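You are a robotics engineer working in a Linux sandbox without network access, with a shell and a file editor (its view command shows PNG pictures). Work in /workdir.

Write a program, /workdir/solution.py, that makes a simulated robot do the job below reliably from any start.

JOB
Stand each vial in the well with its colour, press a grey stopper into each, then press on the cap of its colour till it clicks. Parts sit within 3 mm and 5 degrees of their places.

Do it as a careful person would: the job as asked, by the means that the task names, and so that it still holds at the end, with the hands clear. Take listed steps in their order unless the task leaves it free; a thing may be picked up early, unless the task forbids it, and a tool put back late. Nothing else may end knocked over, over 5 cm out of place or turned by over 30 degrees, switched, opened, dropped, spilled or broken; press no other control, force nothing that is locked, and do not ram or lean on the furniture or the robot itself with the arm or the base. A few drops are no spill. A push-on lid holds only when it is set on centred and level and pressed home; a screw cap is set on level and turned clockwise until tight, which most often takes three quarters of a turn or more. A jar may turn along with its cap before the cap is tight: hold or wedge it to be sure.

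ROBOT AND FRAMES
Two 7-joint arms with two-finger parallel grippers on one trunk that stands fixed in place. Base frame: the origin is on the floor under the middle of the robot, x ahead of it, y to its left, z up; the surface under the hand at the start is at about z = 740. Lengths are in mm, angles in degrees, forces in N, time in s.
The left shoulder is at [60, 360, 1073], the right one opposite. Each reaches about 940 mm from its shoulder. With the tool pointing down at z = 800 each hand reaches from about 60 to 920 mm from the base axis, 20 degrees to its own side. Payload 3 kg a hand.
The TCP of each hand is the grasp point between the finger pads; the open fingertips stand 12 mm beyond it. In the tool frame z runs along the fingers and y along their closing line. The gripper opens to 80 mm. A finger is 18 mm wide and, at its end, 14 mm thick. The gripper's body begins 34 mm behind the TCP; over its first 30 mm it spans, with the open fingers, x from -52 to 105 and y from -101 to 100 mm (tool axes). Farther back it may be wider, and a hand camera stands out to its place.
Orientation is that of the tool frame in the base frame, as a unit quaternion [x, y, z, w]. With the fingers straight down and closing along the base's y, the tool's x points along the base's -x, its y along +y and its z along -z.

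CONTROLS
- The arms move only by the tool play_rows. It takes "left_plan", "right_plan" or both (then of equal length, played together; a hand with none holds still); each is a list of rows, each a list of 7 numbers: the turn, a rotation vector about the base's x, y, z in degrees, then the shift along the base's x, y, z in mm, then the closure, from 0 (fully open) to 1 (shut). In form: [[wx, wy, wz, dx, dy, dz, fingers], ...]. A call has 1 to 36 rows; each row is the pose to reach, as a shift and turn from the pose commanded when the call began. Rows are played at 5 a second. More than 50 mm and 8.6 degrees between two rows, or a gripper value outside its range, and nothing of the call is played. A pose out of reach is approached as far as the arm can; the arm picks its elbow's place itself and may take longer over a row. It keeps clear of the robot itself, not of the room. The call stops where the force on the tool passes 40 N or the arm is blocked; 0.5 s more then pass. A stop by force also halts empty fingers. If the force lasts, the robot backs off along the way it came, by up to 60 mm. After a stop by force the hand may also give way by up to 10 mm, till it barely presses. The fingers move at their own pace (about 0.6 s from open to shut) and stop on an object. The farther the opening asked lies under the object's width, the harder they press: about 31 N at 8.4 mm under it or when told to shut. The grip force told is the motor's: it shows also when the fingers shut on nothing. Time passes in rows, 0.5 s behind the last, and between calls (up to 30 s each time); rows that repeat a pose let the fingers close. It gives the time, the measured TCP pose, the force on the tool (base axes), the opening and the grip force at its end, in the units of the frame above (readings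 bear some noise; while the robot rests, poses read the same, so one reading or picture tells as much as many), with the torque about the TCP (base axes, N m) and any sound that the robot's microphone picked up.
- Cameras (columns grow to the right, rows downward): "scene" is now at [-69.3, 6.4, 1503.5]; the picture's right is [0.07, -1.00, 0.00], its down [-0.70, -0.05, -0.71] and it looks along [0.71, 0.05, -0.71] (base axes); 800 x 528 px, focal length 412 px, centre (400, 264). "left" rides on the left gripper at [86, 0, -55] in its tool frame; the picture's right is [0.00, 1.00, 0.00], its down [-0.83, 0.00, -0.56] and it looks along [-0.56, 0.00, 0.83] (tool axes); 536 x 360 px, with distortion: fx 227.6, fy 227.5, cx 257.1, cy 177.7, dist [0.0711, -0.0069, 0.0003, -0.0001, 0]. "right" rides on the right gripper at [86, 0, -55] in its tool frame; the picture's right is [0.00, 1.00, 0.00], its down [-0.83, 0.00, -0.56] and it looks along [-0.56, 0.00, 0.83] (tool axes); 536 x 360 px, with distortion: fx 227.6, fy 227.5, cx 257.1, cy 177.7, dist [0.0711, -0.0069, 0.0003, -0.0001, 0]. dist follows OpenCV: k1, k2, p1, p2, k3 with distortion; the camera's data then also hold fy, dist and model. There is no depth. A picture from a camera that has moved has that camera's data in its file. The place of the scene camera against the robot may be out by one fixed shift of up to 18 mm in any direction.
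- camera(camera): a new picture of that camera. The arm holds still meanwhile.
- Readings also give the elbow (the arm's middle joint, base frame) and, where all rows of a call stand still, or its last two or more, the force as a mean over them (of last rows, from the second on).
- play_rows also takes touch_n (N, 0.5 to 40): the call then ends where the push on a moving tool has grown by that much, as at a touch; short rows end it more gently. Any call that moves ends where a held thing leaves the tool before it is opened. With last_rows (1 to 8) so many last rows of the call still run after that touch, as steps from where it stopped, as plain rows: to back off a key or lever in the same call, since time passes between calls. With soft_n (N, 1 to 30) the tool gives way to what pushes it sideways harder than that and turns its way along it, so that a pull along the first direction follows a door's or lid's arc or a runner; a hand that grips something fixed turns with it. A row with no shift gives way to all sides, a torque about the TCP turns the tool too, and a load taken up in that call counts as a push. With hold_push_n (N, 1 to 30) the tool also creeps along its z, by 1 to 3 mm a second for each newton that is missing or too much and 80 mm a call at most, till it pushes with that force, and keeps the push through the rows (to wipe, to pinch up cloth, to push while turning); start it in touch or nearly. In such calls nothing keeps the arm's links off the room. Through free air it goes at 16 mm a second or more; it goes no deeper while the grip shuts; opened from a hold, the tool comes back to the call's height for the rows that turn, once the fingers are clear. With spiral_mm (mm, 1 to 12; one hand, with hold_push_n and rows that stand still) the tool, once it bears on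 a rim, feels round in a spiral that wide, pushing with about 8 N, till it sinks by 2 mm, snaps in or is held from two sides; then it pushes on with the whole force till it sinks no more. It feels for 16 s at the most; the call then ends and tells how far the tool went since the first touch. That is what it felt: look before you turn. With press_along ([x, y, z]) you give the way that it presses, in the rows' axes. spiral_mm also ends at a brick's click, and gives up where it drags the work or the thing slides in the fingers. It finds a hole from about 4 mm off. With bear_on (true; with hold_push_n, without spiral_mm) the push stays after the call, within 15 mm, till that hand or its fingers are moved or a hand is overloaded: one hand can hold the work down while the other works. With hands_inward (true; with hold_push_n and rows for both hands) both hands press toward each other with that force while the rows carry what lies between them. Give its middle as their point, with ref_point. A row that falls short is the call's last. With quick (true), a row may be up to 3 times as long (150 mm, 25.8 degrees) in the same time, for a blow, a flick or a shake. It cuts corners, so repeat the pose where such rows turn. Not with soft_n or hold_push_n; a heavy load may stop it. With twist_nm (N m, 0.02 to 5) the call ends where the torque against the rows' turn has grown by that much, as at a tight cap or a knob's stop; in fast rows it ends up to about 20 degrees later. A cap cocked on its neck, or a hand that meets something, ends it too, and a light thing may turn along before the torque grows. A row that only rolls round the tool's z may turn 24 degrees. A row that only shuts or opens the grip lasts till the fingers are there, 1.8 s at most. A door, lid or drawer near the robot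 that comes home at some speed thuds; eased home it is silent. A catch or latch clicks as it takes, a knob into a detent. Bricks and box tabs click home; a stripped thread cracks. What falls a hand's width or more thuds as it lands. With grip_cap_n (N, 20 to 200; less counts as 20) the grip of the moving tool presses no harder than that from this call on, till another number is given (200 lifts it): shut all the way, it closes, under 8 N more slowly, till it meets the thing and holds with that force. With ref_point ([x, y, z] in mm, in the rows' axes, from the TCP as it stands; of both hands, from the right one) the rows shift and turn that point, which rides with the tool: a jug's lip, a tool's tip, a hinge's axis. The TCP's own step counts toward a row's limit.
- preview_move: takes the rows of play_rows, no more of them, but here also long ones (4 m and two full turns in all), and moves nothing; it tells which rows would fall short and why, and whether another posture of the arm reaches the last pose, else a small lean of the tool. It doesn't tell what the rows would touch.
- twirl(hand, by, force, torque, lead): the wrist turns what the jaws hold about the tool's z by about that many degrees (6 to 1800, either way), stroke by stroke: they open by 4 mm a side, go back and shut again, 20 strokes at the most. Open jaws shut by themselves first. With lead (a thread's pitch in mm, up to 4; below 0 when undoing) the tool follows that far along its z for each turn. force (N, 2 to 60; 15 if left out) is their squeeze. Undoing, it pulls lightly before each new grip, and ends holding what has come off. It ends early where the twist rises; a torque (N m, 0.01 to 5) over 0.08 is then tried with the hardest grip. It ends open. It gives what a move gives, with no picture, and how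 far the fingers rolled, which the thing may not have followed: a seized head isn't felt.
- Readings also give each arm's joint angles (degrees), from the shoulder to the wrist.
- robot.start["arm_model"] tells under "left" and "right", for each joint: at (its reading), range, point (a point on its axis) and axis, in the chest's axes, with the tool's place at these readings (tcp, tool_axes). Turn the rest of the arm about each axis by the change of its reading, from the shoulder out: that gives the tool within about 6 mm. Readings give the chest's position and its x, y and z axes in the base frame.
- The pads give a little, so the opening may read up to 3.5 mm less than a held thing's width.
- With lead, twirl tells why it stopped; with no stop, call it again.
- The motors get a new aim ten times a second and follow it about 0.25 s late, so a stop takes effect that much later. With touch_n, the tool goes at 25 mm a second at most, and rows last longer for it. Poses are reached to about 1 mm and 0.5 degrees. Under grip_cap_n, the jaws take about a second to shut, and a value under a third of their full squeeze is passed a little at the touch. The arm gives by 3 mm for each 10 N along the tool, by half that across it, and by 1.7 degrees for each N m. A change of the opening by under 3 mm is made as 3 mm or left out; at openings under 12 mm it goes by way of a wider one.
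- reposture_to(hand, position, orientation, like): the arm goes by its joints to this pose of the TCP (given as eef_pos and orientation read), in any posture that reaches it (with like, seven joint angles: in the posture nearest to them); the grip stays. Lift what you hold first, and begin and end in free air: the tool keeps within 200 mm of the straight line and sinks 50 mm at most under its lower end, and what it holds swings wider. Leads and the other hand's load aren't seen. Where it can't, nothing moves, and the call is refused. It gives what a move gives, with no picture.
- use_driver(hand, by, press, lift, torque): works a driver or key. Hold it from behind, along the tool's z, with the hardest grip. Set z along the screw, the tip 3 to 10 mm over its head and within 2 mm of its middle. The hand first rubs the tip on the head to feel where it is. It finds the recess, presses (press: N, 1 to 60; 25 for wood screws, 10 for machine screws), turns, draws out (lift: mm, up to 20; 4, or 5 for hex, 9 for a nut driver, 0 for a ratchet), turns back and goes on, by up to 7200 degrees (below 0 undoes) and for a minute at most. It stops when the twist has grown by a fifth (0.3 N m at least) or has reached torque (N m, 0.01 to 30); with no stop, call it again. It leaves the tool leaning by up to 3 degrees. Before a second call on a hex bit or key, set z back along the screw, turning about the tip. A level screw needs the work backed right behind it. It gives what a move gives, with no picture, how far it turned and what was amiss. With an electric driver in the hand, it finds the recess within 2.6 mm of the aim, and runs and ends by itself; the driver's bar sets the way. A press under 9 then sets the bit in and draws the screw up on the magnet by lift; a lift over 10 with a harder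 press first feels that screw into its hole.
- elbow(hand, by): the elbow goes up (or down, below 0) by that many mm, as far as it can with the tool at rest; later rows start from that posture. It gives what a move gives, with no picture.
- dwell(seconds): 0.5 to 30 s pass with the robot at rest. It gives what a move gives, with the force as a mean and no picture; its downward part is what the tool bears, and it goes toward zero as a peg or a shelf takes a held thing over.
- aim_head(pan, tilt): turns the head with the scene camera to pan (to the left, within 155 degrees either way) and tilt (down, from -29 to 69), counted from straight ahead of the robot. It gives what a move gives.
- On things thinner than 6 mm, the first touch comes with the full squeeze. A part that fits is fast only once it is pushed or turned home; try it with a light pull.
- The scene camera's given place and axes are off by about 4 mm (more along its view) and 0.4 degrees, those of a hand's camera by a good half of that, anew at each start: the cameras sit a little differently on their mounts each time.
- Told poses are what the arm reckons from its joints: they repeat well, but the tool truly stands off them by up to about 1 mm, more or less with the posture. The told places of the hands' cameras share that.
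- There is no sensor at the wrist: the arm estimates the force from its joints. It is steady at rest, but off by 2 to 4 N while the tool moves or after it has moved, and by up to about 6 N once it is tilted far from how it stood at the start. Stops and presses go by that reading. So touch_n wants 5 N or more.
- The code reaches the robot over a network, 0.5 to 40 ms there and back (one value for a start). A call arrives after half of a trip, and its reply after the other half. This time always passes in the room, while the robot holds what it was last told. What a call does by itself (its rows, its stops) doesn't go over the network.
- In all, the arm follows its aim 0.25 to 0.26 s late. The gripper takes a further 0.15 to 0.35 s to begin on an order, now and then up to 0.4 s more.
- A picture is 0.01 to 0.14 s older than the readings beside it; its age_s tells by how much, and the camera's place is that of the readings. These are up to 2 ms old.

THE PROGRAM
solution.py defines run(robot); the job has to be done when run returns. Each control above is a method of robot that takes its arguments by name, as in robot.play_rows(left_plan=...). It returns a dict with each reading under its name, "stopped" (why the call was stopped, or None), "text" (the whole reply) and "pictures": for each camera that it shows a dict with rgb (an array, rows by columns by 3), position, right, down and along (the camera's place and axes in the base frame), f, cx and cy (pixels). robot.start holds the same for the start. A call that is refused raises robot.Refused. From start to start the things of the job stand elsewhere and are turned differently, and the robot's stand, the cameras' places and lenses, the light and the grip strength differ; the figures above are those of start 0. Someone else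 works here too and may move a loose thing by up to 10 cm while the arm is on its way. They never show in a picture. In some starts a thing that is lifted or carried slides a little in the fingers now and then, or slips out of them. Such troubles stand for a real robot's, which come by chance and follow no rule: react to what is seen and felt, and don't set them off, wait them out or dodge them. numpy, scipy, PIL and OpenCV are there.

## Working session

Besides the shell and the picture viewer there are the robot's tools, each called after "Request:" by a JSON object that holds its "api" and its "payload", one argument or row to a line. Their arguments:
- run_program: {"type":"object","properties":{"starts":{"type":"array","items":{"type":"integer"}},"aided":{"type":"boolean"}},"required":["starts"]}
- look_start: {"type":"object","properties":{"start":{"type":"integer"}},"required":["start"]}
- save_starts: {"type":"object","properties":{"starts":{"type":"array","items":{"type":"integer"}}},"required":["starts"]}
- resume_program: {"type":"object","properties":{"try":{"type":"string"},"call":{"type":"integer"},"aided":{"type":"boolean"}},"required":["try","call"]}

Start 0 reads:
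clock: 0.0
left_eef_pos: [513.7, 150.1, 1055.7]
left_orientation: [0.0, 1.0, 0.0, 0.0]
left_ft_force: [0.0, 0.0, 0.0]
left_wrist_torque: [0.0, 0.0, 0.0]
left_gripper_width: 80.0
left_gripper_force: 0.0
left_joint angles: [19.5, -7.1, 5.2, 129.2, 0.8, 58.0, 24.3]
left_elbow: [96.9, 338.9, 1397.1]
right_eef_pos: [620.6, -242.4, 1080.2]
right_orientation: [0.0, 1.0, 0.0, 0.0]
right_ft_force: [0.0, 0.0, 0.0]
right_wrist_torque: [0.0, 0.0, 0.0]
right_gripper_width: 80.0
right_gripper_force: 0.1
right_joint angles: [7.1, 4.0, 4.8, 112.2, -0.4, 63.8, 12.1]
right_elbow: [161.9, -340.2, 1383.1]
chest position: [-0.1, -0.1, 1073.0]
chest axes: [[1.0, -0.0002, 0.0], [0.0002, 1.0, 0.0], [0.0, 0.0, 1.0]]
head pan, tilt: [3.8, 45.0]
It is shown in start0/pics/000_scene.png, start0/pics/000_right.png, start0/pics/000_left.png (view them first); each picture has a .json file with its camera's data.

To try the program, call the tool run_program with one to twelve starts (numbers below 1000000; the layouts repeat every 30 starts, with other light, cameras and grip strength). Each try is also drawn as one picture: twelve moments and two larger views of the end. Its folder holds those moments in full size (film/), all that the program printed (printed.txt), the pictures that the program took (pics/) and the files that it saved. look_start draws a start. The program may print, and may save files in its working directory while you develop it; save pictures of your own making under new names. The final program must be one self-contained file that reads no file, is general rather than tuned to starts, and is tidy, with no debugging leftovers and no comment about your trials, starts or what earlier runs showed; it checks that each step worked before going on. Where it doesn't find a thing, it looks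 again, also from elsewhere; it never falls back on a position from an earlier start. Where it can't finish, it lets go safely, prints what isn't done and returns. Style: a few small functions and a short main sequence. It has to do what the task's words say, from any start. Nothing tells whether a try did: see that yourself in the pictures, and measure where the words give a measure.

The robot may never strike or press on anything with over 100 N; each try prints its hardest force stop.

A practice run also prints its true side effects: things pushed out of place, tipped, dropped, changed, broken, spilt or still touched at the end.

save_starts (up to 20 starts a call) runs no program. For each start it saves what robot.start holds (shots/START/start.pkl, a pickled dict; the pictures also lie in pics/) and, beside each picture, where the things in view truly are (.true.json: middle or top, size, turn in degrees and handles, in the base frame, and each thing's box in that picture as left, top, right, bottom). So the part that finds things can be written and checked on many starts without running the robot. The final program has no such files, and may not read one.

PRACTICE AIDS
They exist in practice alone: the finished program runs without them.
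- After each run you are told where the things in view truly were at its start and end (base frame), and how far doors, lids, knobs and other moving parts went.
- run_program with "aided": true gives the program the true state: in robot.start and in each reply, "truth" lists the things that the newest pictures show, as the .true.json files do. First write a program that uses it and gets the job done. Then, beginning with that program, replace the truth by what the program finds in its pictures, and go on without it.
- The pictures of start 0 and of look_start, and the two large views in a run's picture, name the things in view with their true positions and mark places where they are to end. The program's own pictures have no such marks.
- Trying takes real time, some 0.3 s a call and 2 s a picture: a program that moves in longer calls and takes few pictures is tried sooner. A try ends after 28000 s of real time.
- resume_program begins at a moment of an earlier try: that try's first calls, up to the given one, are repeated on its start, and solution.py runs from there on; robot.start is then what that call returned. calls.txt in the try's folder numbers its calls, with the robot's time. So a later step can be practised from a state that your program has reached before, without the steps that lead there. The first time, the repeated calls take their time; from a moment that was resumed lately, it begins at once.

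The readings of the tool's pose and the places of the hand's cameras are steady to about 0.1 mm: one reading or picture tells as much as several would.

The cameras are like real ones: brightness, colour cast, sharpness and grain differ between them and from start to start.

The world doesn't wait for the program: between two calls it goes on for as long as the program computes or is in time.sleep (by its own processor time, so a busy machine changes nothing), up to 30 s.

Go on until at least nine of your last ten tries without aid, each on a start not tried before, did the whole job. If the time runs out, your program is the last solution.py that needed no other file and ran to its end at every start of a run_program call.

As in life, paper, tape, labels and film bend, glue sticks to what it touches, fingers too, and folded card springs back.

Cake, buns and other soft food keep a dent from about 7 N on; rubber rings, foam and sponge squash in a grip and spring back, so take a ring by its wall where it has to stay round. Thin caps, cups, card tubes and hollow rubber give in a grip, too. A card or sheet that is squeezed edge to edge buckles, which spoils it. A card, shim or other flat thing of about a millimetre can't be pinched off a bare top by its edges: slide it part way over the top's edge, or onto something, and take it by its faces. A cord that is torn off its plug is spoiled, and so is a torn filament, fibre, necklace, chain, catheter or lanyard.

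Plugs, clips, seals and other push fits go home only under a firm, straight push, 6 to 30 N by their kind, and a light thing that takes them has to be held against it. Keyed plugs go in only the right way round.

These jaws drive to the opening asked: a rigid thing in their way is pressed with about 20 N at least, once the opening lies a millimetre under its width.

```bash
cd /workdir; ls -laR . | head -50; cat start0/pics/*.json; nproc; python -V
```

```text
.:
total 16
drwxr-xr-x  4 agent agent 4096 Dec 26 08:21 .
drwxr-xr-x 22 root  root  4096 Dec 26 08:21 ..
drwxr-xr-x  2 agent agent 4096 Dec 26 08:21 pics
drwxr-xr-x  3 agent agent 4096 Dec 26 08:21 start0

./pics:
total 8
drwxr-xr-x 2 agent agent 4096 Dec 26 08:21 .
drwxr-xr-x 4 agent agent 4096 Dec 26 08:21 ..

./start0:
total 12
drwxr-xr-x 3 agent agent 4096 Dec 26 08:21 .
drwxr-xr-x 4 agent agent 4096 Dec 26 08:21 ..
drwxr-xr-x 2 agent agent 4096 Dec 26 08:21 pics

./start0/pics:
total 1148
drwxr-xr-x 2 agent agent   4096 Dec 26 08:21 .
drwxr-xr-x 3 agent agent   4096 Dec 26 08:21 ..
-rw-r--r-- 1 agent agent    273 Jan  1  1970 000_left.json
-rw-r--r-- 1 agent agent 301801 Jan  1  1970 000_left.png
-rw-r--r-- 1 agent agent    271 Jan  1  1970 000_right.json
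-rw-r--r-- 1 agent agent 224006 Jan  1  1970 000_right.png
-rw-r--r-- 1 agent agent    193 Jan  1  1970 000_scene.json
-rw-r--r-- 1 agent agent 625940 Jan  1  1970 000_scene.png
{"position": [429.1, 149.9, 1110.2], "right": [-0.0011, 1.0, -0.0013], "down": [0.8268, 0.0016, 0.5625], "along": [0.5625, -0.0004, -0.8268], "f": 227.6, "cx": 257.1, "cy": 177.7, "fy": 227.5, "dist": [0.0711, -0.0069, 0.0003, -0.0001, 0], "model": "radial", "age_s": 0.04}{"position": [535.5, -242.8, 1134.2], "right": [-0.001, 1.0, -0.0007], "down": [0.8272, 0.0013, 0.5619], "along": [0.5619, -0.0, -0.8272], "f": 227.6, "cx": 257.1, "cy": 177.7, "fy": 227.5, "dist": [0.0711, -0.0069, 0.0003, -0.0001, 0], "model": "radial", "age_s": 0.019}{"position": [-69.3, 6.4, 1503.5], "right": [0.0666, -0.9978, 0.0], "down": [-0.705, -0.0471, -0.7076], "along": [0.7061, 0.0471, -0.7066], "f": 411.9, "cx": 400.0, "cy": 264.0, "age_s": 0.026}2
Python 3.13.15
```

View /workdir/start0/pics/000_scene.png

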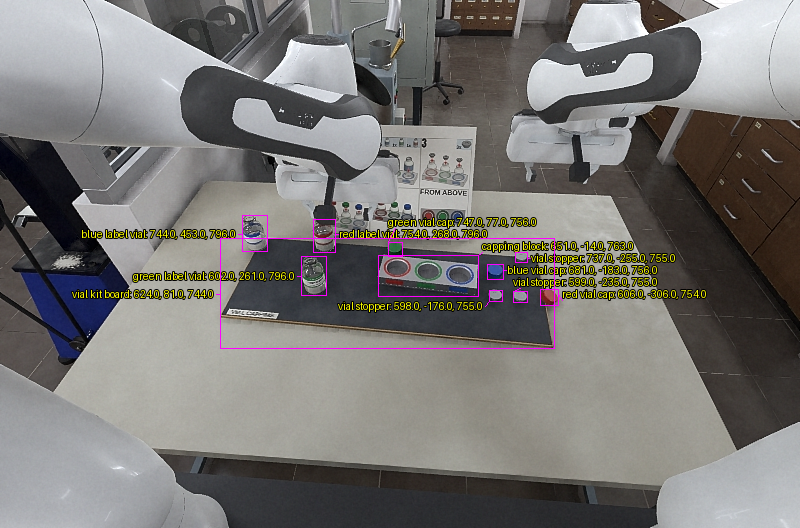

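View /workdir/start0/pics/000_right.png

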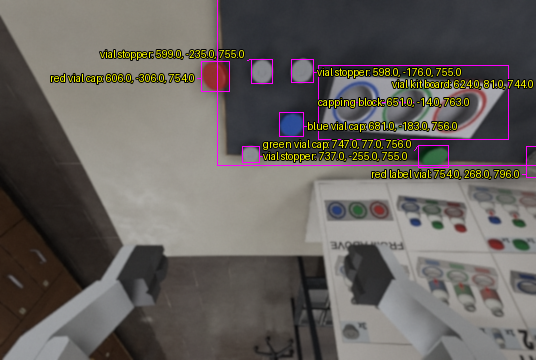

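View /workdir/start0/pics/000_left.png

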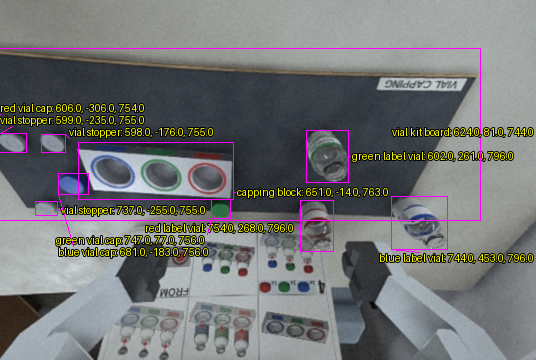

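Request:
{"api": "save_starts", "payload": {
  "starts": [0,1,2,3,4,5,6,7,8,9,10,11,12,13,14,15,16,17,18,19]
}}

```text
shots/0: start.pkl, pics/000_scene.true.json, pics/000_right.true.json, pics/000_left.true.json
shots/1: start.pkl, pics/000_scene.true.json, pics/000_right.true.json, pics/000_left.true.json
shots/2: start.pkl, pics/000_scene.true.json, pics/000_right.true.json, pics/000_left.true.json
shots/3: start.pkl, pics/000_scene.true.json, pics/000_right.true.json, pics/000_left.true.json
shots/4: start.pkl, pics/000_scene.true.json, pics/000_right.true.json, pics/000_left.true.json
shots/5: start.pkl, pics/000_scene.true.json, pics/000_right.true.json, pics/000_left.true.json
shots/6: start.pkl, pics/000_scene.true.json, pics/000_right.true.json, pics/000_left.true.json
shots/7: start.pkl, pics/000_scene.true.json, pics/000_right.true.json, pics/000_left.true.json
shots/8: start.pkl, pics/000_scene.true.json, pics/000_right.true.json, pics/000_left.true.json
shots/9: start.pkl, pics/000_scene.true.json, pics/000_right.true.json, pics/000_left.true.json
shots/10: start.pkl, pics/000_scene.true.json, pics/000_right.true.json, pics/000_left.true.json
shots/11: start.pkl, pics/000_scene.true.json, pics/000_right.true.json, pics/000_left.true.json
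shots/12: start.pkl, pics/000_scene.true.json, pics/000_right.true.json, pics/000_left.true.json
shots/13: start.pkl, pics/000_scene.true.json, pics/000_right.true.json, pics/000_left.true.json
shots/14: start.pkl, pics/000_scene.true.json, pics/000_right.true.json, pics/000_left.true.json
shots/15: start.pkl, pics/000_scene.true.json, pics/000_right.true.json, pics/000_left.true.json
shots/16: start.pkl, pics/000_scene.true.json, pics/000_right.true.json, pics/000_left.true.json
shots/17: start.pkl, pics/000_scene.true.json, pics/000_right.true.json, pics/000_left.true.json
shots/18: start.pkl, pics/000_scene.true.json, pics/000_right.true.json, pics/000_left.true.json
shots/19: start.pkl, pics/000_scene.true.json, pics/000_right.true.json, pics/000_left.true.json
```

Request:
{"api": "look_start", "payload": {
  "start": 1
}}

```text
clock: 0.0
left_eef_pos: [523.8, 228.8, 1092.9]
left_orientation: [0.001, 1.0, 0.0, 0.0]
left_ft_force: [0.0, 0.0, 0.0]
left_wrist_torque: [0.0, 0.0, 0.0]
left_gripper_width: 80.1
left_gripper_force: 0.1
left_joint angles: [7.7, -12.3, 7.7, 129.0, 1.8, 63.2, 14.2]
left_elbow: [71.0, 347.0, 1399.1]
right_eef_pos: [620.4, -310.4, 1002.3]
right_orientation: [0.001, 1.0, 0.0, 0.0]
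right_ft_force: [0.0, 0.0, 0.0]
right_wrist_torque: [0.0, 0.0, 0.0]
right_gripper_width: 80.1
right_gripper_force: 0.1
right_joint angles: [5.5, 6.8, -0.5, 120.6, 0.1, 52.6, 5.1]
right_elbow: [179.0, -349.1, 1377.1]
chest position: [-0.1, -0.0, 1073.0]
chest axes: [[1.0, -0.0002, 0.0], [0.0002, 1.0, 0.0], [0.0, 0.0, 1.0]]
head pan, tilt: [-6.9, 43.9]
pictures: runs/002_start1/pics/000_scene.png, runs/002_start1/pics/000_right.png, runs/002_start1/pics/000_left.png
```

```bash
cd /workdir; ls shots/0 shots/0/pics; cat shots/0/pics/000_scene.true.json; echo; python -c "
import pickle
d=pickle.load(open('shots/0/start.pkl','rb'))
for k,v in d.items():
    if k=='pictures':
        for c,p in v.items(): print(c,{a:(b if a!='rgb' else b.shape) for a,b in p.items()})
    else: print(k,repr(v))
"
```

```text
shots/0:
pics
start.pkl

shots/0/pics:
000_left.json
000_left.png
000_left.true.json
000_right.json
000_right.png
000_right.true.json
000_scene.json
000_scene.png
000_scene.true.json
{"time_s": 0.0, "things": [{"name": "capping block", "centre": [651.0, -14.0, 763.0], "size": [240.0, 80.0, 28.0], "yaw": -95.0, "tilt": 0, "foot_top_z": [749.0, 777.0], "box": [378, 255, 478, 296]}, {"name": "red label vial", "centre": [754.0, 268.0, 796.0], "size": [52.0, 52.0, 94.0], "yaw": -166.0, "tilt": 0, "foot_top_z": [749.0, 843.0], "box": [313, 219, 335, 252]}, {"name": "green label vial", "centre": [602.0, 261.0, 796.0], "size": [52.0, 52.0, 94.0], "yaw": -60.0, "tilt": 0, "foot_top_z": [749.0, 843.0], "box": [301, 256, 326, 295]}, {"name": "blue label vial", "centre": [744.0, 453.0, 796.0], "size": [52.0, 52.0, 94.0], "yaw": 167.0, "tilt": 0, "foot_top_z": [749.0, 843.0], "box": [242, 215, 267, 251]}, {"name": "vial stopper", "centre": [737.0, -255.0, 755.0], "size": [31.0, 31.0,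 13.0], "yaw": -2.0, "tilt": 0, "foot_top_z": [749.0, 762.0], "box": [515, 252, 527, 262]}, {"name": "vial stopper", "centre": [598.0, -176.0, 755.0], "size": [31.0, 31.0, 13.0], "yaw": 7.0, "tilt": 0, "foot_top_z": [749.0, 762.0], "box": [489, 290, 502, 301]}, {"name": "vial stopper", "centre": [599.0, -235.0, 755.0], "size": [31.0, 31.0, 13.0], "yaw": -38.0, "tilt": 0, "foot_top_z": [749.0, 762.0], "box": [513, 291, 527, 302]}, {"name": "red vial cap", "centre": [606.0, -306.0, 754.0], "size": [40.0, 40.0, 15.0], "yaw": -159.0, "tilt": 21, "foot_top_z": [738.0, 770.0], "box": [540, 289, 558, 305]}, {"name": "green vial cap", "centre": [747.0, 77.0, 756.0], "size": [40.0, 40.0, 15.0], "yaw": 124.0, "tilt": 0, "foot_top_z": [749.0, 764.0], "box": [388, 242, 402, 256]}, {"name": "blue vial cap", "centre": [681.0, -183.0, 756.0], "size": [40.0, 40.0, 15.0], "yaw": 87.0, "tilt": 0, "foot_top_z": [749.0, 764.0], "box": [487, 264, 503, 279]}, {"name": "vial kit board", "centre": [624.0, 81.0, 744.0], "size": [760.0, 280.0, 9.0], "yaw": -92.0, "tilt": 0, "foot_top_z": [740.0, 749.0], "box": [220, 238, 554, 348]}]}
stopped None
text 'clock: 0.0\nleft_eef_pos: [513.7, 150.1, 1055.7]\nleft_orientation: [0.0, 1.0, 0.0, 0.0]\nleft_ft_force: [0.0, 0.0, 0.0]\nleft_wrist_torque: [0.0, 0.0, 0.0]\nleft_gripper_width: 80.0\nleft_gripper_force: 0.0\nleft_joint angles: [19.5, -7.1, 5.2, 129.2, 0.8, 58.0, 24.3]\nleft_elbow: [96.9, 338.9, 1397.1]\nright_eef_pos: [620.6, -242.4, 1080.2]\nright_orientation: [0.0, 1.0, 0.0, 0.0]\nright_ft_force: [0.0, 0.0, 0.0]\nright_wrist_torque: [0.0, 0.0, 0.0]\nright_gripper_width: 80.0\nright_gripper_force: 0.1\nright_joint angles: [7.1, 4.0, 4.8, 112.2, -0.4, 63.8, 12.1]\nright_elbow: [161.9, -340.2, 1383.1]\nchest position: [-0.1, -0.1, 1073.0]\nchest axes: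 [[1.0, -0.0002, 0.0], [0.0002, 1.0, 0.0], [0.0, 0.0, 1.0]]\nhead pan, tilt: [3.8, 45.0]'
clock 0.0
left_eef_pos [513.7, 150.1, 1055.7]
left_orientation [0.0, 1.0, 0.0, 0.0]
left_ft_force [0.0, 0.0, 0.0]
left_wrist_torque [0.0, 0.0, 0.0]
left_gripper_width 80.0
left_gripper_force 0.0
left_joint angles [19.5, -7.1, 5.2, 129.2, 0.8, 58.0, 24.3]
left_elbow [96.9, 338.9, 1397.1]
right_eef_pos [620.6, -242.4, 1080.2]
right_orientation [0.0, 1.0, 0.0, 0.0]
right_ft_force [0.0, 0.0, 0.0]
right_wrist_torque [0.0, 0.0, 0.0]
right_gripper_width 80.0
right_gripper_force 0.1
right_joint angles [7.1, 4.0, 4.8, 112.2, -0.4, 63.8, 12.1]
right_elbow [161.9, -340.2, 1383.1]
chest position [-0.1, -0.1, 1073.0]
chest axes [[1.0, -0.0002, 0.0], [0.0002, 1.0, 0.0], [0.0, 0.0, 1.0]]
head pan, tilt [3.8, 45.0]
scene {'position': array([ -69.3,    6.4, 1503.5]), 'right': array([ 0.0666, -0.9978,  0.    ]), 'down': array([-0.705 , -0.0471, -0.7076]), 'along': array([ 0.7061,  0.0471, -0.7066]), 'f': 411.9, 'cx': 400.0, 'cy': 264.0, 'age_s': 0.026, 'rgb': (528, 800, 3)}
right {'position': array([ 535.5, -242.8, 1134.2]), 'right': array([-1.e-03,  1.e+00, -7.e-04]), 'down': array([0.8272, 0.0013, 0.5619]), 'along': array([ 0.5619, -0.    , -0.8272]), 'f': 227.6, 'cx': 257.1, 'cy': 177.7, 'fy': 227.5, 'dist': array([ 0.0711, -0.0069,  0.0003, -0.0001,  0.    ]), 'model': 'radial', 'age_s': 0.019, 'rgb': (360, 536, 3)}
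left {'position': array([ 429.1,  149.9, 1110.2]), 'right': array([-0.0011,  1.    , -0.0013]), 'down': array([0.8268, 0.0016, 0.5625]), 'along': array([ 5.625e-01, -4.000e-04, -8.268e-01]), 'f': 227.6, 'cx': 257.1, 'cy': 177.7, 'fy': 227.5, 'dist': array([ 0.0711, -0.0069,  0.0003, -0.0001,  0.    ]), 'model': 'radial', 'age_s': 0.04, 'rgb': (360, 536, 3)}
arm_model {'left': {'at': [19.52, -7.14, 5.17, 129.18, 0.76, 57.95, 24.26], 'range': [[-164.0, 164.0], [-99.0, 99.0], [-164.0, 164.0], [6.0, 174.0], [-164.0, 164.0], [-33.0, 179.0], [-209.0, 119.0]], 'point': [[60.0, 360.0, 0.0], [60.0, 360.0, 0.0], [23.0, 373.1, 313.5], [97.3, 338.9, 323.8], [433.5, 186.2, 189.9], [433.5, 186.2, 189.9], [513.7, 150.1, 82.8]], 'axis': [[0.0, 0.0, -1.0], [0.3341, 0.9425, 0.0], [0.1172, -0.0415, -0.9922], [0.4171, 0.9088, 0.0112], [-0.7727, 0.3481, 0.5308], [0.4107, 0.9118, 0.0], [0.0002, 0.0, 1.0]], 'slides': [False, False, False, False, False, False, False], 'tcp': [513.7, 150.1, -17.2], 'tool_axes': [[-1.0, -0.0001, 0.0002], [-0.0001, 1.0, 0.0], [-0.0002, 0.0, -1.0]]}, 'right': {'at': [7.14, 3.98, 4.84, 112.22, -0.36, 63.85, 12.12], 'range': [[-164.0, 164.0], [-99.0, 99.0], [-164.0, 164.0], [6.0, 174.0], [-164.0, 164.0], [-33.0, 179.0], [-209.0, 119.0]], 'point': [[60.0, -360.0, 0.0], [60.0, -360.0, 0.0], [81.7, -357.3, 315.2], [162.2, -340.2, 309.5], [534.9, -260.7, 214.1], [534.9, -260.7, 214.1], [620.8, -242.2, 107.1]], 'axis': [[0.0, 0.0, 1.0], [-0.1243, 0.9922, 0.0], [0.0688, 0.0086, 0.9976], [-0.2073, 0.9783, 0.0058], [0.8774, 0.1885, -0.4412], [-0.21, 0.9777, 0.0001], [-0.0006, 0.0, -1.0]], 'slides': [False, False, False, False, False, False, False], 'tcp': [620.8, -242.2, 7.1], 'tool_axes': [[-1.0, 0.0, 0.0006], [0.0, 1.0, 0.0], [-0.0006, 0.0, -1.0]]}}
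```

Request:
{"api": "save_starts", "payload": {
  "starts": [20,21,22,23,24,25,26,27,28,29]
}}

```text
shots/20: start.pkl, pics/000_scene.true.json, pics/000_right.true.json, pics/000_left.true.json
shots/21: start.pkl, pics/000_scene.true.json, pics/000_right.true.json, pics/000_left.true.json
shots/22: start.pkl, pics/000_scene.true.json, pics/000_right.true.json, pics/000_left.true.json
shots/23: start.pkl, pics/000_scene.true.json, pics/000_right.true.json, pics/000_left.true.json
shots/24: start.pkl, pics/000_scene.true.json, pics/000_right.true.json, pics/000_left.true.json
shots/25: start.pkl, pics/000_scene.true.json, pics/000_right.true.json, pics/000_left.true.json
shots/26: start.pkl, pics/000_scene.true.json, pics/000_right.true.json, pics/000_left.true.json
shots/27: start.pkl, pics/000_scene.true.json, pics/000_right.true.json, pics/000_left.true.json
shots/28: start.pkl, pics/000_scene.true.json, pics/000_right.true.json, pics/000_left.true.json
shots/29: start.pkl, pics/000_scene.true.json, pics/000_right.true.json, pics/000_left.true.json
```

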